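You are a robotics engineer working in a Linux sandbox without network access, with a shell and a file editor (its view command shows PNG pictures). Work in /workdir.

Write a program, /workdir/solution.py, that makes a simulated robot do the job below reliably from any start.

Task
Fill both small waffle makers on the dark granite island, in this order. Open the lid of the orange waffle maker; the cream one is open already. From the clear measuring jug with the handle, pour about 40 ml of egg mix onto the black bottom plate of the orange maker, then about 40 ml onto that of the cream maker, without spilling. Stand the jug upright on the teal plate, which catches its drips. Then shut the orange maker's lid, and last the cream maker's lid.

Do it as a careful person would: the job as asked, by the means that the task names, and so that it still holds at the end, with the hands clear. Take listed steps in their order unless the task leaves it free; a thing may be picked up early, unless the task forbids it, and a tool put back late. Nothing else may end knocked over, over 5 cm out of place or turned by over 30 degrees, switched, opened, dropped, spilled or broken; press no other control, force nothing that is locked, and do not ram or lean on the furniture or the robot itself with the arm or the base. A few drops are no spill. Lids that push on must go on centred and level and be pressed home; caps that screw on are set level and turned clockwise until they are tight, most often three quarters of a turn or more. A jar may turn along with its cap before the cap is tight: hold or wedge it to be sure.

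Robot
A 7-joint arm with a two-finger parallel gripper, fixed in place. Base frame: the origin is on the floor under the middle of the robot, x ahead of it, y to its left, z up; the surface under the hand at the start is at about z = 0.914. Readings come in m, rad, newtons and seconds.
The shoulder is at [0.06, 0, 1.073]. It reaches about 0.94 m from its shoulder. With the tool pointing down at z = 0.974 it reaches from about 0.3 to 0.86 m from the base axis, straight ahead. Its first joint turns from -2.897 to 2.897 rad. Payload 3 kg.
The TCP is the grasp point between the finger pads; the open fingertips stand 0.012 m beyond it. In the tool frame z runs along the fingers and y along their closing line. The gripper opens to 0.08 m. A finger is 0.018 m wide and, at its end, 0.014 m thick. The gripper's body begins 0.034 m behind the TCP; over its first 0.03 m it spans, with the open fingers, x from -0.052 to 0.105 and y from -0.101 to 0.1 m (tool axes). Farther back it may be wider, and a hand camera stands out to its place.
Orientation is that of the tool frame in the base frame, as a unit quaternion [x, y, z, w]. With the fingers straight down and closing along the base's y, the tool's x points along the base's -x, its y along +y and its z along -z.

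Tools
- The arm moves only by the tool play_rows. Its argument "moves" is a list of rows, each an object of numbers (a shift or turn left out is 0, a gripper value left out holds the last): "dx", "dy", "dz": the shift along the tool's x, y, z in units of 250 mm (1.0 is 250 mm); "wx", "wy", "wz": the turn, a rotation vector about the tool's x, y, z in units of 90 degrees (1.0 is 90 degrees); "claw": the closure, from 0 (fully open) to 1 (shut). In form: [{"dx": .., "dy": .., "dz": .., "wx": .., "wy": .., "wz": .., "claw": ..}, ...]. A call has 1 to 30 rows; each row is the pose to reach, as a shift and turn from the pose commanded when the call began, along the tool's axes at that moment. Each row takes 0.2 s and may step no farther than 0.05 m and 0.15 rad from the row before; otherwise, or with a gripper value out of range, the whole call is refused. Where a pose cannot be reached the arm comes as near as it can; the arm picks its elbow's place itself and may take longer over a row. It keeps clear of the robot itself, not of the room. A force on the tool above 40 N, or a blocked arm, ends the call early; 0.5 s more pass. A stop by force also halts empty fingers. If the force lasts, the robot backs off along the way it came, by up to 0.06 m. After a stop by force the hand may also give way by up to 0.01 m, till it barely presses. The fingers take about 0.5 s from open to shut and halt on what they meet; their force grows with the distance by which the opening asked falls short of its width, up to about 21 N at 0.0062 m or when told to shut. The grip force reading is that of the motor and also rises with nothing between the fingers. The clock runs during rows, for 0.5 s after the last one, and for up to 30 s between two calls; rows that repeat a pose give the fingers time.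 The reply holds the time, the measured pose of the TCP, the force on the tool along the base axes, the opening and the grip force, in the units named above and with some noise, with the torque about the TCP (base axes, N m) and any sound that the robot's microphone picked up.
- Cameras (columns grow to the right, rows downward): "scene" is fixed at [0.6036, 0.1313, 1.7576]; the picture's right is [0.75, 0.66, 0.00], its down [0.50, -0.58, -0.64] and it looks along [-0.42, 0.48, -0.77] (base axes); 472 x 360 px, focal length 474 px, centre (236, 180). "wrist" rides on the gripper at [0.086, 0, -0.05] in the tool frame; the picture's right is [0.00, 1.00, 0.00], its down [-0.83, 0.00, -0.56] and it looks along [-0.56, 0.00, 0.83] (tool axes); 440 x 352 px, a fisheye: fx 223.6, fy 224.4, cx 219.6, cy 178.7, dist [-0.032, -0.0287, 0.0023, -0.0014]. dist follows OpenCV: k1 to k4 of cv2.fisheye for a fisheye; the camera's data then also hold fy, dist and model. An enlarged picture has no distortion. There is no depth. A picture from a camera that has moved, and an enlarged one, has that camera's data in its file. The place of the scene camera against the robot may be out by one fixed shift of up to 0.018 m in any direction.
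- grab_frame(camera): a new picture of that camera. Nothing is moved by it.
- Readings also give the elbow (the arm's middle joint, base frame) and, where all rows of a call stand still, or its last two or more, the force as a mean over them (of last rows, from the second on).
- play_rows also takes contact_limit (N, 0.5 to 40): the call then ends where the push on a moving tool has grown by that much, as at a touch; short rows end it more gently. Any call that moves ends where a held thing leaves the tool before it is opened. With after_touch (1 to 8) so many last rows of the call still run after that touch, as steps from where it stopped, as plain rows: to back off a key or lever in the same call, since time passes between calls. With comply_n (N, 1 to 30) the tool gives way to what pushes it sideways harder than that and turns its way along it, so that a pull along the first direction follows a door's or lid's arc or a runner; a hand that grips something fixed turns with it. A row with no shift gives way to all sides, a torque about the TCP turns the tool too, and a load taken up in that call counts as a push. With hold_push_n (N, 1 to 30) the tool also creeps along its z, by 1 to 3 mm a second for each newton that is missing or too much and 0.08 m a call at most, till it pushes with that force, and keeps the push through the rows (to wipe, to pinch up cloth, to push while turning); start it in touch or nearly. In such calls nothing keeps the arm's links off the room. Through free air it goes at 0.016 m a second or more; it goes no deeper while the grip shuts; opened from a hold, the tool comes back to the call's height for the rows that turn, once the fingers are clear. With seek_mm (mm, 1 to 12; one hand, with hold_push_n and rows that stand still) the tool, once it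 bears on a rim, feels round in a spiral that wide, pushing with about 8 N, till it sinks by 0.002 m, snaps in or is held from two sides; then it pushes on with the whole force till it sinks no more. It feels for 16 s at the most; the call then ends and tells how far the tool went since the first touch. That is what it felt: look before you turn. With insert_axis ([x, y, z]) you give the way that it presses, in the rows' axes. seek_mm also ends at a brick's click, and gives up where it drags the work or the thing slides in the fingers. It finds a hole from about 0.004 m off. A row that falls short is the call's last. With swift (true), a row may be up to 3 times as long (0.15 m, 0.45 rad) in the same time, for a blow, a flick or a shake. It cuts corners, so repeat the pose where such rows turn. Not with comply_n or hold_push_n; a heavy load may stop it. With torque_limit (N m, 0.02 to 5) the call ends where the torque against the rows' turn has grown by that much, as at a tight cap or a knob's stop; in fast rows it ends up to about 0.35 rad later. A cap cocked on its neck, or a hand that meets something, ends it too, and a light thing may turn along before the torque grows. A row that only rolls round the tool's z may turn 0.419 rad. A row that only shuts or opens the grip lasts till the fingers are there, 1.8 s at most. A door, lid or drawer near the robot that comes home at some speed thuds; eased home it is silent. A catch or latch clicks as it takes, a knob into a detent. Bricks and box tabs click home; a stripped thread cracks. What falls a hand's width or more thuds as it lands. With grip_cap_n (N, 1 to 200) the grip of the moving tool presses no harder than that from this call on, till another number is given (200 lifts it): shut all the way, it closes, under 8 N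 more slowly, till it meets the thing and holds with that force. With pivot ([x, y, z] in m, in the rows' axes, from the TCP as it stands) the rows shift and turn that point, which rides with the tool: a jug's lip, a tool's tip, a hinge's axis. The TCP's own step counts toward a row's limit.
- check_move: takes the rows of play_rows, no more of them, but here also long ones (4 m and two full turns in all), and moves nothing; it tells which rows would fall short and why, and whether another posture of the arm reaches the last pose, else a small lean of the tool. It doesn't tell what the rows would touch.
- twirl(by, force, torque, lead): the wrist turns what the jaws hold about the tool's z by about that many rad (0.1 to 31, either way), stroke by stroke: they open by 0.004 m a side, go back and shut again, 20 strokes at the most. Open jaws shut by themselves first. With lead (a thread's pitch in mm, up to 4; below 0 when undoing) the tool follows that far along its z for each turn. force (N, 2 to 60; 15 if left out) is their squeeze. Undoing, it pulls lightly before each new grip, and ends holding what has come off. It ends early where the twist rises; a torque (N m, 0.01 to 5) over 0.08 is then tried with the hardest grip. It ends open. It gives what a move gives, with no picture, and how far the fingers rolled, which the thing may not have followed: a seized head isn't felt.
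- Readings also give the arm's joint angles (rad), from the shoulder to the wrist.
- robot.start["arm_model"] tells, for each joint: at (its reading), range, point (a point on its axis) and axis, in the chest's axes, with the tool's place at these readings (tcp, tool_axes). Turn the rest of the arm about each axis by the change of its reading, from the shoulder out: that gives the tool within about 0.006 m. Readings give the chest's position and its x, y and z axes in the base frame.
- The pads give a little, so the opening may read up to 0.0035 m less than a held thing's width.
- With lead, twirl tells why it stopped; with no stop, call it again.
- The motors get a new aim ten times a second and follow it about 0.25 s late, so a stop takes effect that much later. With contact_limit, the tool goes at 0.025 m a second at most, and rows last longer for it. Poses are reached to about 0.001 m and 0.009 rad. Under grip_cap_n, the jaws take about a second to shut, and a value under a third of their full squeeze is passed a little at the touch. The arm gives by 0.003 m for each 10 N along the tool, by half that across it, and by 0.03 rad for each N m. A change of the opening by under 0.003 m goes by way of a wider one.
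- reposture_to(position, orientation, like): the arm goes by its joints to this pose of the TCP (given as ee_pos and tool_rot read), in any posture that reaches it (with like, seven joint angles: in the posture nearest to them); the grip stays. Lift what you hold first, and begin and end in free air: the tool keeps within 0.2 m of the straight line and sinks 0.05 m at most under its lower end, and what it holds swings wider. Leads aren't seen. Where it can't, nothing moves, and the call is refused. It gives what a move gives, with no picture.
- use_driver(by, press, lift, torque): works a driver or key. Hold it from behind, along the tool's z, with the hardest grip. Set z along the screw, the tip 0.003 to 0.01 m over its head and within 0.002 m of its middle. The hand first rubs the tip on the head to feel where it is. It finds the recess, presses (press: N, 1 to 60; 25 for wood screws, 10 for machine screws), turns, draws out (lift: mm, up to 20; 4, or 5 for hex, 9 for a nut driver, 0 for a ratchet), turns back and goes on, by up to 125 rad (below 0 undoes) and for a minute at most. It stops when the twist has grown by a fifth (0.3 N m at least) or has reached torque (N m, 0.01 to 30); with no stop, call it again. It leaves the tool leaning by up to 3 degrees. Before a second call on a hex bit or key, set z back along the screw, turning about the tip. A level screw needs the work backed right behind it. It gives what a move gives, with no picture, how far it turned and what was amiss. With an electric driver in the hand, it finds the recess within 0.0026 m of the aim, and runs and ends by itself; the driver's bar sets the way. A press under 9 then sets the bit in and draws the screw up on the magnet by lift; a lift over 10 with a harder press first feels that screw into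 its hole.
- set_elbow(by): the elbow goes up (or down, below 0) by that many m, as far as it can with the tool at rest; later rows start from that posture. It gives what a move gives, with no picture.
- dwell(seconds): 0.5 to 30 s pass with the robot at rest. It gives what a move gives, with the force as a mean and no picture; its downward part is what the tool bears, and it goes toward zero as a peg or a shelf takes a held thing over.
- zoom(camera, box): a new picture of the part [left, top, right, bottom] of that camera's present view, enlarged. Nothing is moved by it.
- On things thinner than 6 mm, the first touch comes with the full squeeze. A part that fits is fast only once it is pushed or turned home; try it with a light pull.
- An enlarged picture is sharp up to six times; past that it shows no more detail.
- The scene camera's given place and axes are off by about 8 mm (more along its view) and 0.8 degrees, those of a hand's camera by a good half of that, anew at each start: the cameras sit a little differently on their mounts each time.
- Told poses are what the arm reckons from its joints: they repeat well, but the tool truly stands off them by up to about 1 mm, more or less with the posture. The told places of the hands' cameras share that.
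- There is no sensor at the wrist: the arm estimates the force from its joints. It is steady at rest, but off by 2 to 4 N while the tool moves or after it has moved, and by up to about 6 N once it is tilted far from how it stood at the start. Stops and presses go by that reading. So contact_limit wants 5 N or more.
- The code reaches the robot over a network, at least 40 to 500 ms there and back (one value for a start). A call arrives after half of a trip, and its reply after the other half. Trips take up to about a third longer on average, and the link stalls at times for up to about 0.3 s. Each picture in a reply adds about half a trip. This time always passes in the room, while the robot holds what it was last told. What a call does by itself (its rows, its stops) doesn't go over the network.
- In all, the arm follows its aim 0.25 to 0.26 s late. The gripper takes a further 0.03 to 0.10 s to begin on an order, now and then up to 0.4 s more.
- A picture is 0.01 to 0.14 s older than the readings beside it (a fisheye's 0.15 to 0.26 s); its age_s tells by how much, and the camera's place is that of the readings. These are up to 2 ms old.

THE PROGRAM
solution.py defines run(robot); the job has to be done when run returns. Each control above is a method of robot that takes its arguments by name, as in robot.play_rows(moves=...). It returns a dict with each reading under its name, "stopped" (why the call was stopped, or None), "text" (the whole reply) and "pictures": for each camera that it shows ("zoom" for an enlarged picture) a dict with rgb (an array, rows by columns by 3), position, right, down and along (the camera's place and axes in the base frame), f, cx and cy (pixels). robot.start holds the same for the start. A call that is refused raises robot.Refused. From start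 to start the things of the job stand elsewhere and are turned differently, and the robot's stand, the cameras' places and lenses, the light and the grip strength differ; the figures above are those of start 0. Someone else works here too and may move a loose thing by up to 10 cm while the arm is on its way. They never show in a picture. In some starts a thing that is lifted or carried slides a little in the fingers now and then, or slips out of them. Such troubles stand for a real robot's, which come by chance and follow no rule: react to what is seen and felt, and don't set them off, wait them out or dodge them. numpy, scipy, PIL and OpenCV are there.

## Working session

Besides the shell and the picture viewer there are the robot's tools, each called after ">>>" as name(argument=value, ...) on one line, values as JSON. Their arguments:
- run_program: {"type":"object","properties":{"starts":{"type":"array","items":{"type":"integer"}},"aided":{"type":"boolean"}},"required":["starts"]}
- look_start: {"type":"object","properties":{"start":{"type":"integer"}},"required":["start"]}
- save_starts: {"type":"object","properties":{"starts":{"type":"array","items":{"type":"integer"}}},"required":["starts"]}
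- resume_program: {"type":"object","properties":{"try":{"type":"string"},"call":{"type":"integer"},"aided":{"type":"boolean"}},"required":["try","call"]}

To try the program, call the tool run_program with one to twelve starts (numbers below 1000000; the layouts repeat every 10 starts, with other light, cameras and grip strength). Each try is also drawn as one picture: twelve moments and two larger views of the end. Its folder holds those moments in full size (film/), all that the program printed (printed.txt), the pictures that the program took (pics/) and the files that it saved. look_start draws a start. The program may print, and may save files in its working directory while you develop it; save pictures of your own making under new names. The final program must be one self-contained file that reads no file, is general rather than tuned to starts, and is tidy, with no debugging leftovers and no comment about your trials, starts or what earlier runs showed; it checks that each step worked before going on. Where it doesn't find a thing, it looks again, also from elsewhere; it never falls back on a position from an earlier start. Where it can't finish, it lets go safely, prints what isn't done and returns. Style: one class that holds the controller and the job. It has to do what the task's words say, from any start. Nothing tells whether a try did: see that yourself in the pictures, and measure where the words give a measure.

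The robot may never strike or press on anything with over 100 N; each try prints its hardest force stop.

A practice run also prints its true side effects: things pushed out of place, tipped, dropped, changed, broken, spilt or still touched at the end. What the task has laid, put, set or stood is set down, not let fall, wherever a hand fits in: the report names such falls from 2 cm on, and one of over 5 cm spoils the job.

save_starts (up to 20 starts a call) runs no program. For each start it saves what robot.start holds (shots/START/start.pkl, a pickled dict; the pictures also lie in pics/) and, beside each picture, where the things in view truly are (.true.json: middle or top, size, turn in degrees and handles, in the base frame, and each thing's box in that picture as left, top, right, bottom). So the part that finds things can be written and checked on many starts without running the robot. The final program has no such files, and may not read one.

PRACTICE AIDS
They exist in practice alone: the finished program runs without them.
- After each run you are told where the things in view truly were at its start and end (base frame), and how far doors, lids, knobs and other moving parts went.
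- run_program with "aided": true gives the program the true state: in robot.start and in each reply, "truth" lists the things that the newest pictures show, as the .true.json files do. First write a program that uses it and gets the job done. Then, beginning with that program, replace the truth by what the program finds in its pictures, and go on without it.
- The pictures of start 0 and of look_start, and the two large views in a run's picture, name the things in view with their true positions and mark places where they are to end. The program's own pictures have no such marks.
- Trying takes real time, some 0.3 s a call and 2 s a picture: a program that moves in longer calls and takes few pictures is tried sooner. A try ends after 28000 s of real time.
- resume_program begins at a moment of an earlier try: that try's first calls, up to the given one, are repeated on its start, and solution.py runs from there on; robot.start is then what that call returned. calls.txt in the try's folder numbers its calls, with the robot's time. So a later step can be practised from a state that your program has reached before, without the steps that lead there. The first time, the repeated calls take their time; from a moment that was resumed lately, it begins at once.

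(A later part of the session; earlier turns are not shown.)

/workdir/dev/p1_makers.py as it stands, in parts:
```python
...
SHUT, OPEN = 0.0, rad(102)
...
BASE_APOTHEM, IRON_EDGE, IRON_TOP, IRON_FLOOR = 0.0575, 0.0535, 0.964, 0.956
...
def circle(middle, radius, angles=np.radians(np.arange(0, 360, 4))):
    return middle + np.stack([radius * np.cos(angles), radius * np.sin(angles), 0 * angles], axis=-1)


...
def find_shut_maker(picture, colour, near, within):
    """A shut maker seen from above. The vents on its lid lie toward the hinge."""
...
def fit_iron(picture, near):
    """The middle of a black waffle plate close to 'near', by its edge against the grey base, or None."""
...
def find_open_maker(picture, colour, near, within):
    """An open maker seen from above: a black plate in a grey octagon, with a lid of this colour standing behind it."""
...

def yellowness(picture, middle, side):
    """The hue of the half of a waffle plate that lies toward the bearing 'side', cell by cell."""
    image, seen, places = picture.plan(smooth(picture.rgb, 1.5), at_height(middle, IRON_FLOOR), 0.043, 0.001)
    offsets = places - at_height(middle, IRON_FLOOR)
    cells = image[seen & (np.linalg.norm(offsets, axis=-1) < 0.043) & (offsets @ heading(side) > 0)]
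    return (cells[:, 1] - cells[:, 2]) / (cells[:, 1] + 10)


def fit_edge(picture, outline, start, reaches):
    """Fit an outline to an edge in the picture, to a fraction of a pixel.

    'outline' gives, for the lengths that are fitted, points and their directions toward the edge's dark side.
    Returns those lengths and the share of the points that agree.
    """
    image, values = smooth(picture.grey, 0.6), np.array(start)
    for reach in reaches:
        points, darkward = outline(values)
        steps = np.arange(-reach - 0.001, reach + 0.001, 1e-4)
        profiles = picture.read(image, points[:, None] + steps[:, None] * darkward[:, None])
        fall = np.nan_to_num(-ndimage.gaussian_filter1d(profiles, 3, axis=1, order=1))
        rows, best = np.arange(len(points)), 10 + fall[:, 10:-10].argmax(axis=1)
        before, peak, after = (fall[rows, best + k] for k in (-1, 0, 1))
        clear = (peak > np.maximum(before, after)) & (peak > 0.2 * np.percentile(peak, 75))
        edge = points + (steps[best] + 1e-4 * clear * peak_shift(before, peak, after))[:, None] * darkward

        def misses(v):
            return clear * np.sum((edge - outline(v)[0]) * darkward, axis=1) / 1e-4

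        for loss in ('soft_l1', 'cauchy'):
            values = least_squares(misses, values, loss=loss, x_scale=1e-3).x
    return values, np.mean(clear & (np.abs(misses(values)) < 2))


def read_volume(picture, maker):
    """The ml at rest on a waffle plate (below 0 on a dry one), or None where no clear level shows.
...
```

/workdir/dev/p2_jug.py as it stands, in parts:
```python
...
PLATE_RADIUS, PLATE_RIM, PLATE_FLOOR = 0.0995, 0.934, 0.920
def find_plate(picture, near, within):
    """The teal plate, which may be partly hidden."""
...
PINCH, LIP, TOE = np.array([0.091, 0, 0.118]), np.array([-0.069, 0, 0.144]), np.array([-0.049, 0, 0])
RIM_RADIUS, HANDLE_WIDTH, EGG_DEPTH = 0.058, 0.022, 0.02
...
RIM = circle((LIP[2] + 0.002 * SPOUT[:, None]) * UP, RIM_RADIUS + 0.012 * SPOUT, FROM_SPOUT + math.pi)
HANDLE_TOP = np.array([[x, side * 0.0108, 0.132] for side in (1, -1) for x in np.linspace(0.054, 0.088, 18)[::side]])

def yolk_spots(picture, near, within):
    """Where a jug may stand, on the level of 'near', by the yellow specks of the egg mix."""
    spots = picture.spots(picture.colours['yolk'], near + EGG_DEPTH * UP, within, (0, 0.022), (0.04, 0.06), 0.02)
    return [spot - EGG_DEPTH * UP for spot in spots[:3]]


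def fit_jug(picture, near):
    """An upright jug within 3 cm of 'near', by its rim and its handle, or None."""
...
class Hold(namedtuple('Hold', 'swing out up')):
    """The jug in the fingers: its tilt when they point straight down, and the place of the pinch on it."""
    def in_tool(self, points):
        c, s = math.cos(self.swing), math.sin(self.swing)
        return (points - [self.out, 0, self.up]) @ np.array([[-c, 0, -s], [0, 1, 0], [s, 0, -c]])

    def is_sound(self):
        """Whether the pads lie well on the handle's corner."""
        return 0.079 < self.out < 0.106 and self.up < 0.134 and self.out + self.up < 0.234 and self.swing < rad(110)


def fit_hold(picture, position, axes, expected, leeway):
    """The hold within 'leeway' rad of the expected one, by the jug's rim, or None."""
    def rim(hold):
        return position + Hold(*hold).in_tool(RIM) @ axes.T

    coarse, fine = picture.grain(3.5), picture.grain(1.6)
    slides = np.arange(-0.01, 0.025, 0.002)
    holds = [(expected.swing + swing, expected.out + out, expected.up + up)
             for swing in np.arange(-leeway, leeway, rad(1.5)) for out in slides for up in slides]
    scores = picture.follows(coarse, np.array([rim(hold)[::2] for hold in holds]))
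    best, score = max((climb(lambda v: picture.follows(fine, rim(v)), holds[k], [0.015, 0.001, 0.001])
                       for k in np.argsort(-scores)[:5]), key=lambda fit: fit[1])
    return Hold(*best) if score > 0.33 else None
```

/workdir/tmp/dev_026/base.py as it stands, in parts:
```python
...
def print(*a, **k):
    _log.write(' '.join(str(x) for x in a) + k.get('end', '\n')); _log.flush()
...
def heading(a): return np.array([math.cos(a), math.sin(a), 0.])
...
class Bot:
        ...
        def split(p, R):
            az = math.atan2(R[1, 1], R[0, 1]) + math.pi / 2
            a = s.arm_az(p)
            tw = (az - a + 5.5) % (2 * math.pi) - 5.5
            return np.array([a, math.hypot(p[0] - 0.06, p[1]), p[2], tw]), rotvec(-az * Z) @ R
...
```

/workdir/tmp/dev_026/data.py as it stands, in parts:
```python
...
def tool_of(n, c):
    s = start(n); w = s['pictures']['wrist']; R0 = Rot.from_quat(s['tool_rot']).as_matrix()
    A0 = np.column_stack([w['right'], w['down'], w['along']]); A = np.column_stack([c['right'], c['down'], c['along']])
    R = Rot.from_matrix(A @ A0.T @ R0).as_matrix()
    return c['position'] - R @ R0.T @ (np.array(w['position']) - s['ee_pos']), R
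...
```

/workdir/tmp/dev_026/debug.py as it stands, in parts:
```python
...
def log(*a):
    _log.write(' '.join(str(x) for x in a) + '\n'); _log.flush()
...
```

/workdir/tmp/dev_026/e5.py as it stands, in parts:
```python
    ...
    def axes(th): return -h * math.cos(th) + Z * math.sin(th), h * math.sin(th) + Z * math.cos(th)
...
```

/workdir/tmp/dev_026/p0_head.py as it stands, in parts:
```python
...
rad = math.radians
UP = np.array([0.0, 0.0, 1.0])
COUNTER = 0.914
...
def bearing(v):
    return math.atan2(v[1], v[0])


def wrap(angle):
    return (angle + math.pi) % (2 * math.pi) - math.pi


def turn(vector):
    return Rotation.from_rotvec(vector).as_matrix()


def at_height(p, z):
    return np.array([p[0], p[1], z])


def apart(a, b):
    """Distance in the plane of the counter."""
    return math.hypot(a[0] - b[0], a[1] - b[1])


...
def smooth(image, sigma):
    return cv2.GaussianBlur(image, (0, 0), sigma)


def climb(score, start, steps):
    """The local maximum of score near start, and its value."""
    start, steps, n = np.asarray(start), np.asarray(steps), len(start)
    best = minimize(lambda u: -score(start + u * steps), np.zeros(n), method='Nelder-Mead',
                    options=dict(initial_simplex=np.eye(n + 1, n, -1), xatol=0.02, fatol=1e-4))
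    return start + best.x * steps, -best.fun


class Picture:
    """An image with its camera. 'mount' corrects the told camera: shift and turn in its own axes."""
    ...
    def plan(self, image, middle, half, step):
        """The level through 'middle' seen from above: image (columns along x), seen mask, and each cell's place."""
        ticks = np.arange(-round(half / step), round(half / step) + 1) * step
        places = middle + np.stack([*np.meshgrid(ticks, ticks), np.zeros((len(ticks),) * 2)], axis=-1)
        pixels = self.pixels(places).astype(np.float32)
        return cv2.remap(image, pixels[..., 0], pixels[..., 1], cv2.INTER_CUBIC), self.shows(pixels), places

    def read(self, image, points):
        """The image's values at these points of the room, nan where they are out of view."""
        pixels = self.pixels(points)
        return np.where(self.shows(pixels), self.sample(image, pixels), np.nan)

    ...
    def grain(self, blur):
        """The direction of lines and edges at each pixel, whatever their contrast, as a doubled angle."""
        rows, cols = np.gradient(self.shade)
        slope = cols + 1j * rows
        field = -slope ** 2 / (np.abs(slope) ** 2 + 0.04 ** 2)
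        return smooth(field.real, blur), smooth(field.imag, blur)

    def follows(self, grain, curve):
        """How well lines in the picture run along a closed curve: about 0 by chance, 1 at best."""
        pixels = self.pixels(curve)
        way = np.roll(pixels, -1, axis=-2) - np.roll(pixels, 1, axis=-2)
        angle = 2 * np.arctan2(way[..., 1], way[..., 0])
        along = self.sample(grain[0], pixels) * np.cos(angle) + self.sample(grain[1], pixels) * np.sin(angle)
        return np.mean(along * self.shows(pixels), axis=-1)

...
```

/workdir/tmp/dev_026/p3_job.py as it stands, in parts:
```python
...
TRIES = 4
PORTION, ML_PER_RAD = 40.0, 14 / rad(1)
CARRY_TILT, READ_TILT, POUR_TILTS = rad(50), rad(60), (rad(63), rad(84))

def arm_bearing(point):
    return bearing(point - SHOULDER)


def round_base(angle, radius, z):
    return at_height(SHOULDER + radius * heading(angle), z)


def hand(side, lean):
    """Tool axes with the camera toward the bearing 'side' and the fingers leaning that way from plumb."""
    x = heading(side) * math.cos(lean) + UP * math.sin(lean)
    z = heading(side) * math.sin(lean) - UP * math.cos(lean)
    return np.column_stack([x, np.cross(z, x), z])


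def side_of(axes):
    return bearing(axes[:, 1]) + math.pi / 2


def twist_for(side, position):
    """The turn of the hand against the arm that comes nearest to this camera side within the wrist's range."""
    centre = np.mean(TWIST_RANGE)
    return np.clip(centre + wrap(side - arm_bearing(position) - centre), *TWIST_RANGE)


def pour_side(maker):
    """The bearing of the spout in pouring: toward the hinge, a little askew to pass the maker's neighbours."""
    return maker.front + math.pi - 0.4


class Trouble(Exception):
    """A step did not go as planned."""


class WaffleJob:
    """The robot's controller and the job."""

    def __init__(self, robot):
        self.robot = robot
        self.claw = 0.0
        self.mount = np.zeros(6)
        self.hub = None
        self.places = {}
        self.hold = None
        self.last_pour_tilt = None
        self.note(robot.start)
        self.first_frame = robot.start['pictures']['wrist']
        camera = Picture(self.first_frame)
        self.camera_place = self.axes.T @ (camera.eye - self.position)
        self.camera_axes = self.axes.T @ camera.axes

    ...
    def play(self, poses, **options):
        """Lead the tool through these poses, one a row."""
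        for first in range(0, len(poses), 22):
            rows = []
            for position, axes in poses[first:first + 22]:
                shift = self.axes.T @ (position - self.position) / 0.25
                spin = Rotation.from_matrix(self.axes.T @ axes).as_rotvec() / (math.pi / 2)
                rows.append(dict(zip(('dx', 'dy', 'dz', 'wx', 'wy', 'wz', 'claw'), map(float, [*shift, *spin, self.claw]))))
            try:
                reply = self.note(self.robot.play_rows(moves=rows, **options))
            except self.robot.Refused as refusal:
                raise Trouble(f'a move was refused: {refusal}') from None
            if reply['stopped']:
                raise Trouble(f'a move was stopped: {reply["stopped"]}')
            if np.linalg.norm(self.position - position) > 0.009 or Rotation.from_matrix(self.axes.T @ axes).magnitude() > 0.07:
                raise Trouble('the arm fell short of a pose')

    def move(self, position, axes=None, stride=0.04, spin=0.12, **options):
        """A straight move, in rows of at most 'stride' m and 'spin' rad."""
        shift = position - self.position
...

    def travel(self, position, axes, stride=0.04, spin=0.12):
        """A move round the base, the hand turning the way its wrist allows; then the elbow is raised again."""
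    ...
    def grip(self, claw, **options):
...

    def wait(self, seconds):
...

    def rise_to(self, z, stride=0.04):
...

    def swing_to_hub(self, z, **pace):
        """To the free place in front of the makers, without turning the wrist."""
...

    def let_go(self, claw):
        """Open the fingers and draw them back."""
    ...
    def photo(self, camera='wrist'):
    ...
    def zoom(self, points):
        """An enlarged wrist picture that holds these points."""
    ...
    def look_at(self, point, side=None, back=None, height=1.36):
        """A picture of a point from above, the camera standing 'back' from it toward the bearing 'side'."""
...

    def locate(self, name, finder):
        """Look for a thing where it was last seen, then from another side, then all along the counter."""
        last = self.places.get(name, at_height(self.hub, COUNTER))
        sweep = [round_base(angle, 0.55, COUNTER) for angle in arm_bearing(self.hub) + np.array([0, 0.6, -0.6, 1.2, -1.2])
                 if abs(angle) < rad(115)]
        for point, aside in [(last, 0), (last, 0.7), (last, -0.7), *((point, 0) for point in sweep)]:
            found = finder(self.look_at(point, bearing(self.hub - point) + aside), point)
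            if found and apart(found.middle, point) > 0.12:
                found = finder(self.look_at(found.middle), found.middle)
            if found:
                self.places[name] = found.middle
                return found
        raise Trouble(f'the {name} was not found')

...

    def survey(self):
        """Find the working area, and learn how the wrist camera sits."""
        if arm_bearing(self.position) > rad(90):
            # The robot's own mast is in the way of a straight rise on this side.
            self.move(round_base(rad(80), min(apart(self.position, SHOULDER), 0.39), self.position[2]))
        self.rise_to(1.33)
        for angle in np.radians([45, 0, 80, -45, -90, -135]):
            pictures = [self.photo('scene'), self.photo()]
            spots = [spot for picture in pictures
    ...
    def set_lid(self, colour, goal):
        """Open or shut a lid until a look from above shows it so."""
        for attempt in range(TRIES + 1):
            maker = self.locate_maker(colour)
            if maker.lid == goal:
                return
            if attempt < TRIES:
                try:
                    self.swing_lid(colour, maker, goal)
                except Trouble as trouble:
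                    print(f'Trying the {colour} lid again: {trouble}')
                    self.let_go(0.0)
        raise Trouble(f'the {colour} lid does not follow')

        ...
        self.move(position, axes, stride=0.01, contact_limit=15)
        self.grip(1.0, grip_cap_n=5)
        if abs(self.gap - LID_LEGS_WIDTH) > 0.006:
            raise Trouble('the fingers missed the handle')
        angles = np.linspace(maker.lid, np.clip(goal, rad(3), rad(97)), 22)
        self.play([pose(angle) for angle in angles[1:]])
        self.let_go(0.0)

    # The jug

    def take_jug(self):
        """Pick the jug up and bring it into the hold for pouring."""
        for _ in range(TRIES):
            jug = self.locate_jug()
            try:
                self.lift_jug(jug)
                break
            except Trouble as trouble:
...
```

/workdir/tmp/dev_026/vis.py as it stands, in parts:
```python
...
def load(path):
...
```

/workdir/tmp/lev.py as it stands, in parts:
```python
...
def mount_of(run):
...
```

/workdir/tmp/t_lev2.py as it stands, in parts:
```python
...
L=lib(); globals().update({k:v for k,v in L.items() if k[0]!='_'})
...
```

View /workdir/tmp/a.png

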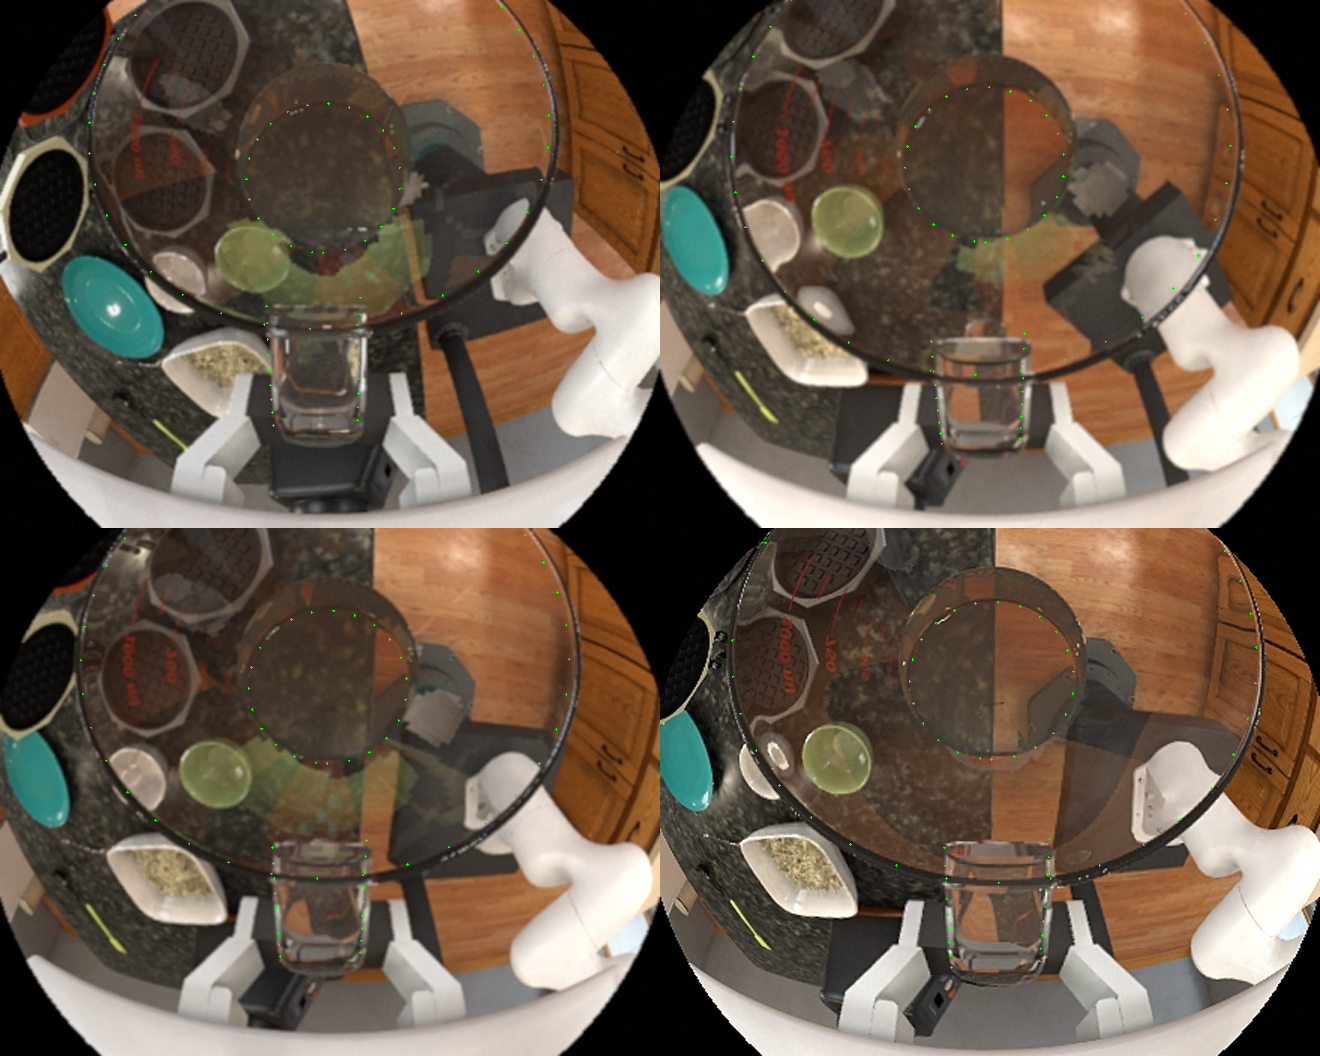

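```bash
cd /workdir; python3 - <<'EOF'
s=open('dev/p2_jug.py').read()
s=s.replace("HANDLE_TOP = np.array(","BOTTOM = circle(0.008 * UP, 0.048)\nHANDLE_TOP = np.array(")
a=s.index('def fit_hold')
s=s[:a]+'''def fit_hold(picture, position, axes, expected, leeway):
    """The hold within 'leeway' rad of the expected one, by the jug's rim, bottom and handle, or None."""
    def likeness(grain, holds, stride):
        return sum(weight * picture.follows(grain, position + np.array([Hold(*hold).in_tool(curve[::stride]) for hold in holds]) @ axes.T)
                   for curve, weight in ((RIM, 1.0), (BOTTOM, 0.6), (HANDLE_TOP, 0.3)))

    coarse, fine = picture.grain(3.5), picture.grain(1.8)
    slides = np.arange(-0.01, 0.027, 0.002)
    holds = [(expected.swing + swing, expected.out + out, expected.up + up)
             for swing in np.arange(-leeway, leeway, rad(1.5)) for out in slides for up in slides]
    best, score = max((climb(lambda v: likeness(fine, [v], 1)[0], holds[k], [0.015, 0.001, 0.001])
                       for k in np.argsort(-likeness(coarse, holds, 2))[:8]), key=lambda fit: fit[1])
    if DEBUG is not None: DEBUG.append(score)
    return Hold(*best) if score > 0.33 else None
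DEBUG = None
'''
open('dev/p2_jug.py','w').write(s)
EOF
cat > tmp/hold4.py <<'EOF'
import sys; sys.path.insert(0,'tmp')
from lev import *
L['DEBUG']=D=[]
f3=lambda h:'%.1f %.4f %.4f'%(math.degrees(h.swing),h.out,h.up) if h else 'None'
for n in (5,1,2,3,4,7,9):
    fs=sorted(glob.glob(f'runs/020_start{n}/pics/*_wrist.png'))
    l=[x for x in open(f'runs/020_start{n}/log.txt') if x.startswith('hub')][0].split()
    H=Hold(rad(float(l[6])),float(l[8]),float(l[9]))
    c=load(fs[8]); P=Picture(c,MOUNTS[n]); p,R=tool_of(n,c); t=time.time()
    h=fit_hold(P,p,R,Hold(rad(18),0.091,0.118),rad(22))
    print(n,'true',f3(H),'|',f3(h),'%.2f'%D[-1],'%.1fs'%(time.time()-t))
for n in (10,12,13,14,15,16,17,18):
    run=f'026_start{n}'; M=mount_of(run); log=open(f'runs/{run}/log.txt').read()
    hs=re.findall(r'hold Hold\(([-\d.,]+)\) true Hold\(([-\d.,]+)\)',log); k=0
    for f in sorted(glob.glob(f'runs/{run}/pics/*_zoom.png'))[(4 if n==17 else 2):]:
        c=load(f)
        if c['f']>480 or k>=len(hs): continue
        P=Picture(c,M); w=dict(c); p,R=tool_of(n,c)
        old,tr=[np.array(eval(x)) for x in hs[k]]; k+=1
        h=fit_hold(P,p,R,Hold(rad(old[0]),0.091,0.122),rad(12))
        print(n,f[-12:-9],int(c['f']),'true',*tr,'old',*old,'|',f3(h),'%.2f'%D[-1])
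EOF
python3 tmp/hold4.py
```

```text
5 true 29.1 0.0921 0.1197 | 29.3 0.0919 0.1178 0.56 0.6s
1 true 22.4 0.0915 0.1181 | 20.7 0.0891 0.1203 0.57 0.6s
2 true 23.2 0.0919 0.1187 | 22.5 0.0917 0.1186 0.60 0.5s
3 true 23.1 0.0913 0.1185 | 23.6 0.0918 0.1166 0.59 0.6s
4 true 31.0 0.0901 0.1191 | 30.5 0.0883 0.1193 0.55 0.6s
7 true 20.3 0.0909 0.1190 | 19.8 0.0896 0.1183 0.46 0.6s
9 true 25.8 0.0918 0.1180 | 24.5 0.0891 0.1204 0.53 0.6s
10 098 102 true 82.7 0.0913 0.1432 old 81.6 0.0895 0.1426 | 85.5 0.0857 0.1352 0.51
10 110 374 true 82.8 0.0922 0.1432 old 82.1 0.0904 0.1427 | 83.7 0.0901 0.1400 0.71
10 113 374 true 81.6 0.0924 0.1432 old 80.6 0.0904 0.1435 | 81.5 0.0904 0.1420 0.67
12 093 102 true 57.9 0.0942 0.1207 old 55.3 0.0948 0.1265 | 55.8 0.0931 0.1250 0.59
12 096 102 true 83.2 0.0944 0.1205 old 82.9 0.0966 0.1222 | 78.1 0.1035 0.1337 0.51
12 108 327 true 84.0 0.0946 0.1198 old 83.6 0.0949 0.1213 | 84.4 0.0931 0.1201 0.69
12 112 327 true 84.2 0.0948 0.1199 old 83.3 0.0952 0.1223 | 83.1 0.0952 0.1229 0.59
12 169 327 true 83.9 0.0942 0.1204 old 83.2 0.0951 0.1219 | 83.5 0.0947 0.1222 0.59
13 096 102 true 72.0 0.0935 0.12 old 70.1 0.0939 0.1241 | 70.6 0.0932 0.1240 0.61
13 100 187 true 76.5 0.0925 0.1219 old 75.7 0.0947 0.1239 | 75.9 0.0941 0.1242 0.72
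13 103 210 true 81.3 0.0937 0.12 old 80.2 0.0942 0.1223 | 79.9 0.0945 0.1239 0.67
13 115 292 true 81.2 0.0928 0.1205 old 81.0 0.0913 0.1199 | 80.9 0.0926 0.1216 0.60
13 119 292 true 81.1 0.0926 0.1206 old 81.3 0.0905 0.1189 | 79.4 0.0947 0.1246 0.58
13 156 292 true 81.2 0.0926 0.1206 old 80.6 0.0922 0.121 | 79.4 0.0947 0.1246 0.57
13 168 292 true 81.2 0.093 0.1207 old 81.3 0.0901 0.1189 | 79.6 0.0943 0.1241 0.58
14 092 129 true 72.0 0.0882 0.1206 old 71.0 0.0871 0.1199 | 72.5 0.0841 0.1179 0.73
14 095 135 true 72.5 0.0879 0.1212 old 71.4 0.0868 0.1203 | 72.0 0.0848 0.1194 0.77
14 099 135 true 76.3 0.0885 0.1216 old 74.9 0.0875 0.1217 | 75.5 0.0857 0.1211 0.79
14 102 199 true 79.5 0.0882 0.1219 old 78.8 0.0872 0.121 | 78.7 0.0862 0.1219 0.83
14 114 301 true 80.6 0.0887 0.1216 old 79.3 0.087 0.1208 | 80.1 0.0831 0.1190 0.76
14 117 301 true 79.7 0.0882 0.1224 old 78.8 0.0879 0.1219 | 78.5 0.0884 0.1236 0.70
14 151 301 true 80.0 0.0882 0.1216 old 78.7 0.0881 0.1221 | 78.4 0.0885 0.1236 0.71
15 094 102 true 69.5 0.0883 0.121 old 68.5 0.0862 0.119 | 69.1 0.0849 0.1180 0.58
15 098 102 true 71.7 0.0886 0.1214 old 69.1 0.0879 0.1225 | 71.8 0.0845 0.1173 0.62
15 101 130 true 79.9 0.0891 0.1223 old 77.9 0.0876 0.1218 | 78.9 0.0855 0.1203 0.77
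15 113 294 true 79.9 0.0888 0.122 old 78.9 0.0873 0.1204 | 80.7 0.0839 0.1167 0.78
15 117 294 true 80.1 0.0889 0.1217 old 78.4 0.088 0.1219 | 79.3 0.0849 0.1198 0.72
16 095 134 true 68.8 0.0913 0.118 old 66.5 0.0933 0.1245 | 68.6 0.0901 0.1207 0.55
16 098 140 true 76.7 0.0908 0.1188 old 73.8 0.0946 0.1249 | 75.5 0.0911 0.1216 0.64
16 101 221 true 82.7 0.0923 0.1182 old 81.0 0.0941 0.1225 | 80.7 0.0951 0.1246 0.58
16 113 330 true 82.8 0.0914 0.1184 old 82.6 0.0899 0.1177 | 84.3 0.0852 0.1141 0.56
16 116 330 true 83.0 0.0919 0.118 old 80.9 0.0952 0.1231 | 80.3 0.0968 0.1265 0.51
16 150 330 true 82.1 0.0919 0.119 old 82.9 0.0892 0.1165 | 80.1 0.0970 0.1269 0.51
16 162 330 true 82.7 0.0921 0.1188 old 81.2 0.0938 0.1217 | 80.1 0.0970 0.1269 0.51
17 112 183 true 53.8 0.1007 0.0952 old 37.0 0.094 0.1099 | 33.7 0.0891 0.1152 1.01
17 115 102 true 76.3 0.0887 0.1253 old 74.9 0.0859 0.1233 | 73.6 0.0878 0.1271 0.64
17 119 228 true 82.0 0.0937 0.118 old 75.8 0.0848 0.122 | 75.7 0.0853 0.1230 0.88
17 122 228 true 88.9 0.0983 0.1089 old 76.0 0.0853 0.1222 | 76.0 0.0851 0.1231 0.90
17 134 315 true 77.1 0.0885 0.1262 old 76.6 0.0851 0.1217 | 77.8 0.0835 0.1202 0.77
17 137 315 true 78.0 0.0897 0.1242 old 76.3 0.0857 0.1226 | 76.3 0.0852 0.1236 0.70
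17 170 315 true 77.0 0.0891 0.1259 old 76.3 0.0855 0.1223 | 77.6 0.0836 0.1204 0.72
17 182 315 true 76.9 0.089 0.1258 old 76.2 0.0855 0.1225 | 77.6 0.0836 0.1203 0.71
18 093 102 true 61.7 0.1053 0.068 old 28.1 0.0919 0.1158 | 27.7 0.0911 0.1168 0.78
18 096 102 true 130.4 0.051 -0.0111 old 32.6 0.0918 0.1169 | 34.6 0.0910 0.1130 0.70
```

```bash
cd /workdir; python3 - <<'EOF'
s=open('dev/p2_jug.py').read()
a=s.index('def fit_hold')
s=s[:a]+'''def fit_hold(picture, position, axes, expected, leeway):
    """The hold within 'leeway' rad of the expected one, by the jug's rim, or None.

    Seen from straight above, the rim hardly tells the jug's tilt; there its bottom and its handle count too.
    """
    def likeness(grain, holds, stride):
        rim, bottom, handle = (picture.follows(grain, position + np.array([Hold(*hold).in_tool(curve[::stride]) for hold in holds]) @ axes.T)
                               for curve in (RIM, BOTTOM, HANDLE_TOP))
        return rim + (np.array(holds)[:, 0] < rad(45)) * (0.6 * bottom + 0.3 * handle)

    coarse, fine = picture.grain(3.5), picture.grain(1.6)
    slides = np.arange(-0.01, 0.027, 0.002)
    holds = [(expected.swing + swing, expected.out + out, expected.up + up)
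             for swing in np.arange(-leeway, leeway, rad(1.5)) for out in slides for up in slides]
    best, score = max((climb(lambda v: likeness(fine, [v], 1)[0], holds[k], [0.015, 0.001, 0.001])
                       for k in np.argsort(-likeness(coarse, holds, 2))[:8]), key=lambda fit: fit[1])
    return Hold(*best) if score > 0.33 else None
'''
open('dev/p2_jug.py','w').write(s)

s=open('dev/p3_job.py').read()
s=s.replace("""CARRY_TILT, READ_TILT, POUR_TILTS = rad(50), rad(60), (rad(63), rad(84))""","""CARRY_TILT, READ_TILT, DRY_TILT, LAST_TILT = rad(50), rad(60), rad(66), rad(88)""")
s=s.replace("""        self.hold = None
        self.last_pour_tilt = None
""","""        self.makers = {}
        self.hold = None
        self.spent_tilt = DRY_TILT
""")
a=s.index("    def locate(self, name, finder):"); b=s.index("    def survey(self):")
s=s[:a]+'''    def locate(self, name, finder, attempt=0):
        """Look for a thing where it was last seen, then from other sides, then all along the counter."""
        last = self.places.get(name, at_height(self.hub, COUNTER))
        views = [(last, aside) for aside in np.roll([0, 0.7, -0.7], -attempt)]
        views += [(round_base(angle, 0.55, COUNTER), 0) for angle in arm_bearing(self.hub) + np.array([0, 0.6, -0.6, 1.2, -1.2])
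                  if abs(angle) < rad(115)]
        for point, aside in views:
            found = finder(self.look_at(point, bearing(self.hub - point) + aside), point)
            if found and apart(found.middle, point) > 0.12:
                found = finder(self.look_at(found.middle), found.middle)
            if found:
                self.places[name] = found.middle
                return found
        raise Trouble(f'the {name} was not found')

    def locate_maker(self, colour, attempt=0):
        def finder(picture, near):
            return find_open_maker(picture, colour, near, 0.35) or find_shut_maker(picture, colour, near, 0.35)

        self.makers[colour] = self.locate(f'{colour} maker', finder, attempt)
        return self.makers[colour]

    def locate_plate(self):
        return self.locate('teal plate', lambda picture, near: find_plate(picture, near, 0.35))

    def locate_jug(self, attempt=0):
        def finder(picture, near):
            near = at_height(near, self.places.get('jug', COUNTER * UP)[2])
            jugs = (fit_jug(self.zoom(circle(spot + LIP[2] * UP, 0.11)), spot) for spot in [*yolk_spots(picture, near, 0.35), near])
            return next(filter(None, jugs), None)

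        return self.locate('jug', finder, attempt)

'''+s[b:]
s=s.replace("maker = self.locate_maker(colour)\n            if maker.lid == goal","maker = self.locate_maker(colour, attempt // 2)\n            if maker.lid == goal")
a=s.index("    # The jug\n")
s=s[:a]+'''    # Taking the jug

    def holds_jug(self):
        return self.hold is not None and abs(self.gap - HANDLE_WIDTH) < 0.005

    def take_jug(self):
        """Pick the jug up and bring it into the hold for pouring."""
        inward = 0.0
        for attempt in range(2 * TRIES):
            jug = self.locate_jug(attempt)
            try:
                jug = self.lift_jug(jug, inward)
            except Trouble as trouble:
                if self.holds_jug():
                    raise
                print(f'Trying the jug again: {trouble}')
                if isinstance(trouble, Touch):
                    inward = min(inward + 0.008, 0.016)
                self.let_go(0.3)
            else:
                if self.hold.is_sound():
                    return self.let_jug_swing()
                print('Putting the jug back: it sits badly in the fingers.')
                self.stand_jug(self.resting_place(), jug.handle + math.pi)
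                inward = 0.0
            self.rise_to(1.19)
            self.swing_to_hub(1.25)
        raise Trouble('the jug could not be lifted')

    def lift_jug(self, jug, inward):
        """Pinch the top corner of the handle from above, with the camera over the jug, and lift.

        Where there is little room behind the handle, the pinch goes 'inward' along its top.
        """
        def pose():
            place = jug.middle + turn(jug.handle * UP) @ pinch
            return place, hand(arm_bearing(place) + twist_for(jug.handle + math.pi, place), 0)

        pinch = PINCH + inward * np.array([-1, 0, 0.4])
        self.claw = 0.3
        place, axes = pose()
        self.travel(at_height(self.hub, 1.24), turn((arm_bearing(self.hub) - arm_bearing(place)) * UP) @ axes)
        self.travel(place + 0.15 * UP + 0.06 * axes[:, 0], axes)
        self.wait(0.5)
        seen = fit_jug(self.zoom(circle(jug.middle + LIP[2] * UP + 0.01 * heading(jug.handle), 0.085)), jug.middle)
        if not seen or abs(wrap(seen.handle - jug.handle)) > 0.3:
            raise Trouble('the jug is no longer where it was')
        jug = seen
        place, axes = pose()
        self.move(place + 0.06 * UP, axes, contact_limit=12)
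        self.move(place, axes, stride=0.01, contact_limit=12)
        self.grip(1.0, grip_cap_n=200)
        self.hold = Hold(rad(18), pinch[0], pinch[2])
        if not self.holds_jug():
            raise Trouble('the fingers missed the handle')
        self.rise_to(place[2] + 0.06, stride=0.005)
        self.rise_to(place[2] + 0.15, stride=0.015)
        self.hold = self.see_hold(rad(24))
        return jug

    def let_jug_swing(self):
        """Lean the hand back while the jug hangs in an eased grip, until the camera looks over its spout."""
        side, lean, squeeze = arm_bearing(self.hub) - 1.3, rad(45), 20
        self.swing_to_hub(1.19, stride=0.02, spin=0.08)
        self.travel(self.position, hand(side, 0), spin=0.08)
        self.grip(1.0, grip_cap_n=squeeze)
        self.move(self.position, hand(side, lean), spin=0.05)
        self.hold = self.hold._replace(swing=rad(58))
        while True:
            self.hold = self.see_hold(rad(36))
            if self.hold.swing > rad(75) or squeeze < 7:
                break
            if self.hold.swing - lean > rad(8):
                lean += max(0.7 * (rad(80) - self.hold.swing), rad(4))
                self.move(self.position, hand(side, lean), spin=0.05)
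            else:
                squeeze *= 0.8
                self.grip(1.0, grip_cap_n=squeeze)
        self.grip(1.0, grip_cap_n=200)
        self.hold = self.see_hold(rad(9))
        self.spent_tilt -= rad(2)
        if self.hold.swing < rad(70):
            raise Trouble('the jug does not swing in the fingers')
        self.move(self.position, hand(side, self.hold.swing - CARRY_TILT), spin=0.05)

    def see_hold(self, leeway):
        """How the jug sits in the fingers now."""
        for nudge in (0.01, -0.01, 0):
            if self.hold.swing - leeway < rad(55):
                picture = self.photo()
            else:
                self.wait(0.5)
                rims = [self.hold._replace(swing=self.hold.swing + change).in_tool(RIM * [1.15, 1.15, 1]) for change in (-leeway, leeway)]
                picture = self.zoom(self.position + np.concatenate(rims) @ self.axes.T)
            if not self.holds_jug():
                raise Trouble('the jug left the fingers')
            hold = fit_hold(picture, self.position, self.axes, self.hold, leeway)
            if hold:
                return hold
            self.move(self.position + abs(nudge) * UP + 2 * nudge * self.axes[:, 1], stride=0.01)
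            leeway = max(leeway, rad(24))
        raise Trouble('the jug cannot be seen in the hand')

    def watch_hold(self):
        """Look at the held jug; if it has slid in the fingers, go on from how it sits now."""
        hold = self.see_hold(rad(9))
        sights = [h.in_tool(RIM) - self.camera_place for h in (hold, self.hold)]
        sights = [sight / np.linalg.norm(sight, axis=1, keepdims=True) for sight in sights]
        if np.linalg.norm(sights[0] - sights[1], axis=1).mean() > 0.012:
            print('The jug has slid in the fingers.')
            self.hold = hold
            self.spent_tilt -= rad(2)

    def jug_pose(self, point, place, side, tilt):
        """The tool's pose that brings this point of the held jug to 'place', spout toward 'side'."""
        axes = hand(side, self.hold.swing - tilt)
        return place - axes @ self.hold.in_tool(point), axes

    def jug_tilt(self):
        return self.hold.swing - math.atan2(self.axes[2, 0], -self.axes[2, 2])

    def ease_jug(self):
        """Tilt the held jug back so that nothing can run out, and raise it clear of the things on the counter."""
        lean = self.hold.swing - min(self.jug_tilt(), CARRY_TILT)
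        self.move(at_height(self.position, max(self.position[2], 1.19)), hand(side_of(self.axes), lean), stride=0.015, spin=0.04)

    # Pouring

    def spout_pose(self, maker, tilt, back, above=0.0):
        """The lip 'back' from the plate's middle, as low as the jug's foot allows over the things beside it."""
        side = pour_side(maker)
        foot_drop = LIP[2] * math.cos(tilt) - (TOE[0] - LIP[0]) * math.sin(tilt)
        return self.jug_pose(LIP, maker.middle - back * heading(side) + (max(0.037, foot_drop + 0.008) + above) * UP, side, tilt)

    def reading_pose(self, maker):
        """The pose in which the camera sees the whole plate just past the jug's lip."""
        axes = hand(pour_side(maker), self.hold.swing - READ_TILT)
        sight = turn([0, rad(10), 0]) @ (self.hold.in_tool(LIP) - self.camera_place)
        return maker.middle - axes @ (self.camera_place + 0.335 * sight / np.linalg.norm(sight)), axes

    def check_hold(self):
        self.watch_hold()
        if not self.hold.is_sound():
            raise Trouble('the jug sits badly in the fingers')

    def approach(self, colour):
        """Bring the jug before an open maker. Returns the maker as it stands now."""
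        for back, above in ((0.07, 0.06), (0.16, 0.1), (0.07, 0.06), (0.2, 0.14), (0.07, 0.06)):
            maker = self.makers[colour]
            self.check_hold()
            self.rise_to(self.spout_pose(maker, CARRY_TILT, back, above)[0][2], stride=0.02)
            self.travel(*self.spout_pose(maker, CARRY_TILT, back, above), stride=0.02, spin=0.06)
            seen = find_open_maker(self.photo(), colour, maker.middle, 0.2)
            if seen:
                self.makers[colour], self.places[f'{colour} maker'] = seen, seen.middle
                if apart(seen.middle, maker.middle) < 0.02:
                    self.check_hold()
                    self.move(*self.reading_pose(seen), stride=0.015, spin=0.04)
                    self.wait(0.5)
                    return seen
        raise Trouble(f'the open {colour} maker was not found')

    def see_iron(self, maker):
        """A close picture of the maker's plate, and the maker as it stands in that picture."""
        picture = self.zoom(circle(maker.middle, 0.07))
        middle = fit_iron(picture, maker.middle)
        if middle is None or apart(middle, maker.middle) > 0.01:
            raise Trouble('the maker is no longer where it was')
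        return picture, maker._replace(middle=middle)

    def tip_to(self, maker, tilt):
        if tilt > LAST_TILT:
            raise Trouble('no egg mix comes out')
        self.move(*self.spout_pose(maker, tilt, 0.012), stride=0.008, spin=0.015)

    def cover_plate(self, maker):
        """Tip the jug little by little until the egg mix has spread over the dry plate."""
        def hues():
            return yellowness(*self.see_iron(maker))

        dry = np.percentile(hues(), 35)
        tilt, limit = self.spent_tilt - rad(1), self.spent_tilt + rad(7 if self.spent_tilt < DRY_TILT else 3)
        self.tip_to(maker, tilt - rad(2))
        dry = min(np.percentile(hues(), 35), dry + 0.02)
        while tilt < limit:
            self.tip_to(maker, tilt)
            self.spent_tilt = self.jug_tilt()
            self.wait(1.0)
            wet = np.mean(hues() > dry + 0.035)
            if wet > 0.4:
                break
            tilt = self.spent_tilt + rad(0.5 if wet > 0.03 else 1.0)

    def measure(self, maker):
        """Stop the flow, draw the jug aside and read the level on the plate once it has settled."""
        if self.jug_tilt() > READ_TILT + rad(1):
            self.move(*self.spout_pose(maker, READ_TILT, 0.012), stride=0.01, spin=0.04)
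            self.wait(1.5)
        position, axes = self.reading_pose(maker)
        for aside in (0, 0, 0.02, -0.02, 0):
            self.move(position + aside * axes[:, 1], axes, stride=0.015, spin=0.04)
            self.wait(2.0)
            volume = read_volume(*self.see_iron(maker))
            if volume is not None:
                return max(volume, 0)
        raise Trouble('the level on the plate cannot be read')

    def top_up(self, maker):
        """Pour in small steps, each a little steeper than the last, until the plate holds its portion."""
        while (volume := self.measure(maker)) < PORTION - 2.5:
            self.check_hold()
            tilt = self.spent_tilt + np.clip(0.85 * (PORTION - volume) / ML_PER_RAD, rad(0.2), rad(1.5))
            self.tip_to(maker, tilt - rad(2))
            self.see_iron(maker)
            self.tip_to(maker, tilt)
            self.spent_tilt = max(self.jug_tilt(), self.spent_tilt + rad(0.05))
            self.wait(4.0)
        return volume

    def fill(self, colour):
        """Pour one portion onto the plate of an open maker."""
        dry = True
        for _ in range(TRIES):
            try:
                if not self.holds_jug():
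                    self.take_jug()
                maker = self.approach(colour)
                if dry:
                    dry = False
                    self.cover_plate(maker)
                print(f'The {colour} maker holds about {self.top_up(maker):.0f} ml.')
                return self.ease_jug()
            except Trouble as trouble:
                print(f'Going on afresh with the {colour} maker: {trouble}')
                if not self.holds_jug():
                    self.let_go(0.3)
                elif self.hold.is_sound() and self.hold.swing > rad(70):
                    self.ease_jug()
                else:
                    self.park_jug()
        raise Trouble(f'the {colour} maker could not be filled')

    # Setting the jug down

    def resting_place(self):
        """Where the jug stood, but a little nearer to the makers, which leaves the hand more room."""
        place = self.places['jug']
        return place + 0.035 * (place[2] < PLATE_FLOOR) * heading(bearing(self.places['orange maker'] - place))

    def hover_pose(self, place, side, height):
        """The pose that holds the jug's toe at this height over where it is to stand."""
        return self.jug_pose(TOE, place - TOE[0] * heading(side) + height * UP, side, min(self.hold.swing, rad(35)))

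    def stand_jug(self, place, side):
        """Set the jug on its toe, roll it upright as the handle turns in the fingers, and let go."""
        self.move(*self.hover_pose(place, side, 0.08), stride=0.02, spin=0.05)
        self.move(*self.hover_pose(place, side, 0.03), stride=0.01)
        self.watch_hold()
        self.move(*self.hover_pose(place, side, 0.01), stride=0.005)
        self.move(*self.hover_pose(place, side, 0), stride=0.002)
        toe, tilt = place - TOE[0] * heading(side), self.jug_tilt()
        self.play([(self.jug_pose(TOE, toe, side, now)[0], hand(side, max(self.hold.swing - tilt - 0.3 * (tilt - now), 0)))
                   for now in np.linspace(tilt, 0, 21)[1:]])
        self.places['jug'] = place
        self.let_go(0.2)

    def carry_to_plate(self):
        """Bring the held jug over the teal plate. Returns the plate's middle."""
        for back in (0.2, 0, 0, 0.28, 0, 0.2, 0):
            place = self.places['teal plate']
            side = arm_bearing(place)
            self.travel(*self.hover_pose(place - back * heading(side), side, 0.11 if back else 0.08), stride=0.02, spin=0.06)
            plate = find_plate(self.photo(), place, 0.3)
            if plate:
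                self.places['teal plate'] = plate.middle
                if not back and apart(plate.middle, place) < 0.015:
                    return plate.middle
        raise Trouble('the teal plate was not found')

    def park_jug(self):
        """Stand the jug on the teal plate, until a look from above shows it upright there."""
        for _ in range(TRIES):
            try:
                if not self.holds_jug():
                    self.take_jug()
                self.ease_jug()
                place = self.carry_to_plate()
                self.stand_jug(place, arm_bearing(place))
            except Trouble as trouble:
                print(f'Trying to stand the jug again: {trouble}')
                if self.holds_jug():
                    continue
                self.let_go(0.3)
            if apart(self.locate_jug().middle, self.locate_plate().middle) < 0.03:
                return
        raise Trouble('the jug could not be stood on the plate')

    # The job

    def leave_safely(self):
        """Set down what the hand holds and draw it clear."""
        if self.holds_jug():
            self.ease_jug()
            place = self.resting_place()
            side = bearing(place - self.hub)
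            self.travel(*self.hover_pose(place, side, 0.11), stride=0.02, spin=0.06)
            self.stand_jug(place, side)
        else:
            self.let_go(0.0)
        self.rise_to(1.22)

    def run(self):
        steps = [('look round', self.survey),
                 ('open the orange lid', lambda: self.set_lid('orange', OPEN)),
                 ('see that the cream lid is open', lambda: self.set_lid('cream', OPEN)),
                 ('fill the orange maker', lambda: self.fill('orange')),
                 ('fill the cream maker', lambda: self.fill('cream')),
                 ('stand the jug on the teal plate', self.park_jug),
                 ('shut the orange lid', lambda: self.set_lid('orange', SHUT)),
                 ('shut the cream lid', lambda: self.set_lid('cream', SHUT))]
        for done, (_, step) in enumerate(steps):
            try:
                step()
            except (Trouble, self.robot.Refused) as trouble:
                print(f'Stopped: {trouble}. Not done: {"; ".join(name for name, _ in steps[done:])}.')
                try:
                    self.leave_safely()
                except (Trouble, self.robot.Refused) as hindrance:
                    print(f'The hand could not be drawn clear: {hindrance}')
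                return
        print('Both makers are filled and shut, and the jug stands on the teal plate.')


def run(robot):
    WaffleJob(robot).run()
'''
s=s.replace('''    """A step did not go as planned."""
''','''    """A step did not go as planned."""


class Touch(Trouble):
    """The hand met something on its way."""
''')
s=s.replace("""                raise Trouble(f'a move was stopped: {reply["stopped"]}')""","""                raise (Touch if 'contact_limit' in options else Trouble)(f'a move was stopped: {reply["stopped"]}')""")
open('dev/p3_job.py','w').write(s)

s=open('dev/p1_makers.py').read()
a=s.index('def yellowness'); b=s.index('def fit_edge')
s=s[:a]+'''def pour_side(maker):
    """The bearing of the spout in pouring: toward the hinge, a little askew to pass the maker's neighbours."""
    return maker.front + math.pi - 0.4


def yellowness(picture, maker):
    """The hue, cell by cell, of that half of a waffle plate which the pouring jug leaves in view."""
    middle = at_height(maker.middle, IRON_FLOOR)
    image, seen, places = picture.plan(smooth(picture.rgb, 1.5), middle, 0.043, 0.001)
    offsets = places - middle
    cells = image[seen & (np.linalg.norm(offsets, axis=-1) < 0.043) & (offsets @ heading(pour_side(maker)) > 0)]
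    return (cells[:, 1] - cells[:, 2]) / (cells[:, 1] + 10)


'''+s[b:]
open('dev/p1_makers.py','w').write(s)
s=open('dev/p3_job.py').read()
a=s.index('def pour_side'); b=s.index('class Trouble')
s=s[:a]+s[b:]
open('dev/p3_job.py','w').write(s)
EOF
grep -h -A1 "tip" runs/026_start1[2-7]/log.txt runs/025_start5/log.txt | grep -v '^--' | paste - - | sed 's/tip \[[0-9 .s]*\]//' | awk '{$1=$1};1' | grep " y " | cut -c1-70 | pr -2 -t -w 150
```

```text
63.00 -> 63.12 y [0.046 0.056 0.059 0.062 0.069]			   63.58 -> 63.90 y [0.027 0.039 0.041 0.045 0.054]
64.32 -> 64.72 y [0.048 0.057 0.059 0.062 0.07 ]			   65.29 -> 65.06 y [0.029 0.04 0.043 0.046 0.054]
65.92 -> 65.81 y [0.047 0.057 0.06 0.063 0.07 ]				   66.56 -> 66.67 y [0.028 0.04 0.043 0.047 0.056]
67.01 -> 67.09 y [0.048 0.057 0.06 0.063 0.071]				   67.17 -> 66.97 y [0.029 0.04 0.043 0.047 0.055]
68.15 -> 68.11 y [0.048 0.058 0.061 0.064 0.071]			   67.45 -> 67.60 y [0.029 0.04 0.043 0.047 0.055]
69.28 -> 69.28 y [0.053 0.065 0.072 0.112 0.147]			   68.07 -> 67.96 y [0.029 0.041 0.043 0.047 0.055]
69.78 -> 69.66 y [0.059 0.092 0.116 0.133 0.152]			   68.45 -> 68.38 y [0.029 0.041 0.044 0.047 0.055]
63.00 -> 62.77 y [0.039 0.054 0.058 0.063 0.075]			   68.88 -> 69.03 y [0.031 0.042 0.045 0.05 0.109]
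63.86 -> 64.26 y [0.04 0.055 0.059 0.064 0.076]				   69.53 -> 69.46 y [0.034 0.048 0.055 0.092 0.127]
65.46 -> 65.24 y [0.041 0.057 0.061 0.066 0.078]			   69.96 -> 69.96 y [0.04 0.073 0.095 0.114 0.135]
66.44 -> 66.57 y [0.041 0.057 0.061 0.066 0.079]			   67.54 -> 67.23 y [0.028 0.04 0.042 0.046 0.054]
67.07 -> 67.25 y [0.042 0.057 0.06 0.066 0.079]				   67.73 -> 68.11 y [0.029 0.04 0.043 0.046 0.054]
67.72 -> 67.84 y [0.042 0.059 0.063 0.07 0.133]				   68.61 -> 68.36 y [0.028 0.04 0.043 0.047 0.056]
68.34 -> 68.31 y [0.047 0.064 0.072 0.106 0.146]			   68.86 -> 68.97 y [0.029 0.04 0.043 0.046 0.053]
68.56 -> 68.67 y [0.054 0.084 0.11 0.129 0.153]				   69.47 -> 69.56 y [0.029 0.04 0.043 0.046 0.054]
63.00 -> 63.04 y [0.043 0.051 0.053 0.056 0.064]			   69.84 -> 69.92 y [0.028 0.04 0.043 0.046 0.055]
64.24 -> 64.17 y [0.043 0.052 0.054 0.057 0.064]			   70.42 -> 70.18 y [0.029 0.04 0.043 0.046 0.054]
65.35 -> 65.67 y [0.043 0.052 0.054 0.057 0.065]			   70.57 -> 70.72 y [0.028 0.04 0.043 0.047 0.055]
66.87 -> 66.47 y [0.044 0.053 0.055 0.058 0.065]			   71.22 -> 71.37 y [0.028 0.04 0.043 0.047 0.055]
67.67 -> 67.86 y [0.044 0.053 0.056 0.059 0.105]			   71.87 -> 71.99 y [0.029 0.04 0.043 0.047 0.056]
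68.58 -> 68.60 y [0.048 0.057 0.062 0.097 0.14 ]			   72.53 -> 72.35 y [0.03 0.042 0.045 0.05 0.104]
68.98 -> 69.12 y [0.053 0.077 0.104 0.126 0.147]			   72.74 -> 72.90 y [0.035 0.047 0.053 0.09 0.115]
62.00 -> 62.08 y [0.027 0.038 0.041 0.044 0.052]			   73.40 -> 73.37 y [0.038 0.062 0.088 0.103 0.123]
```

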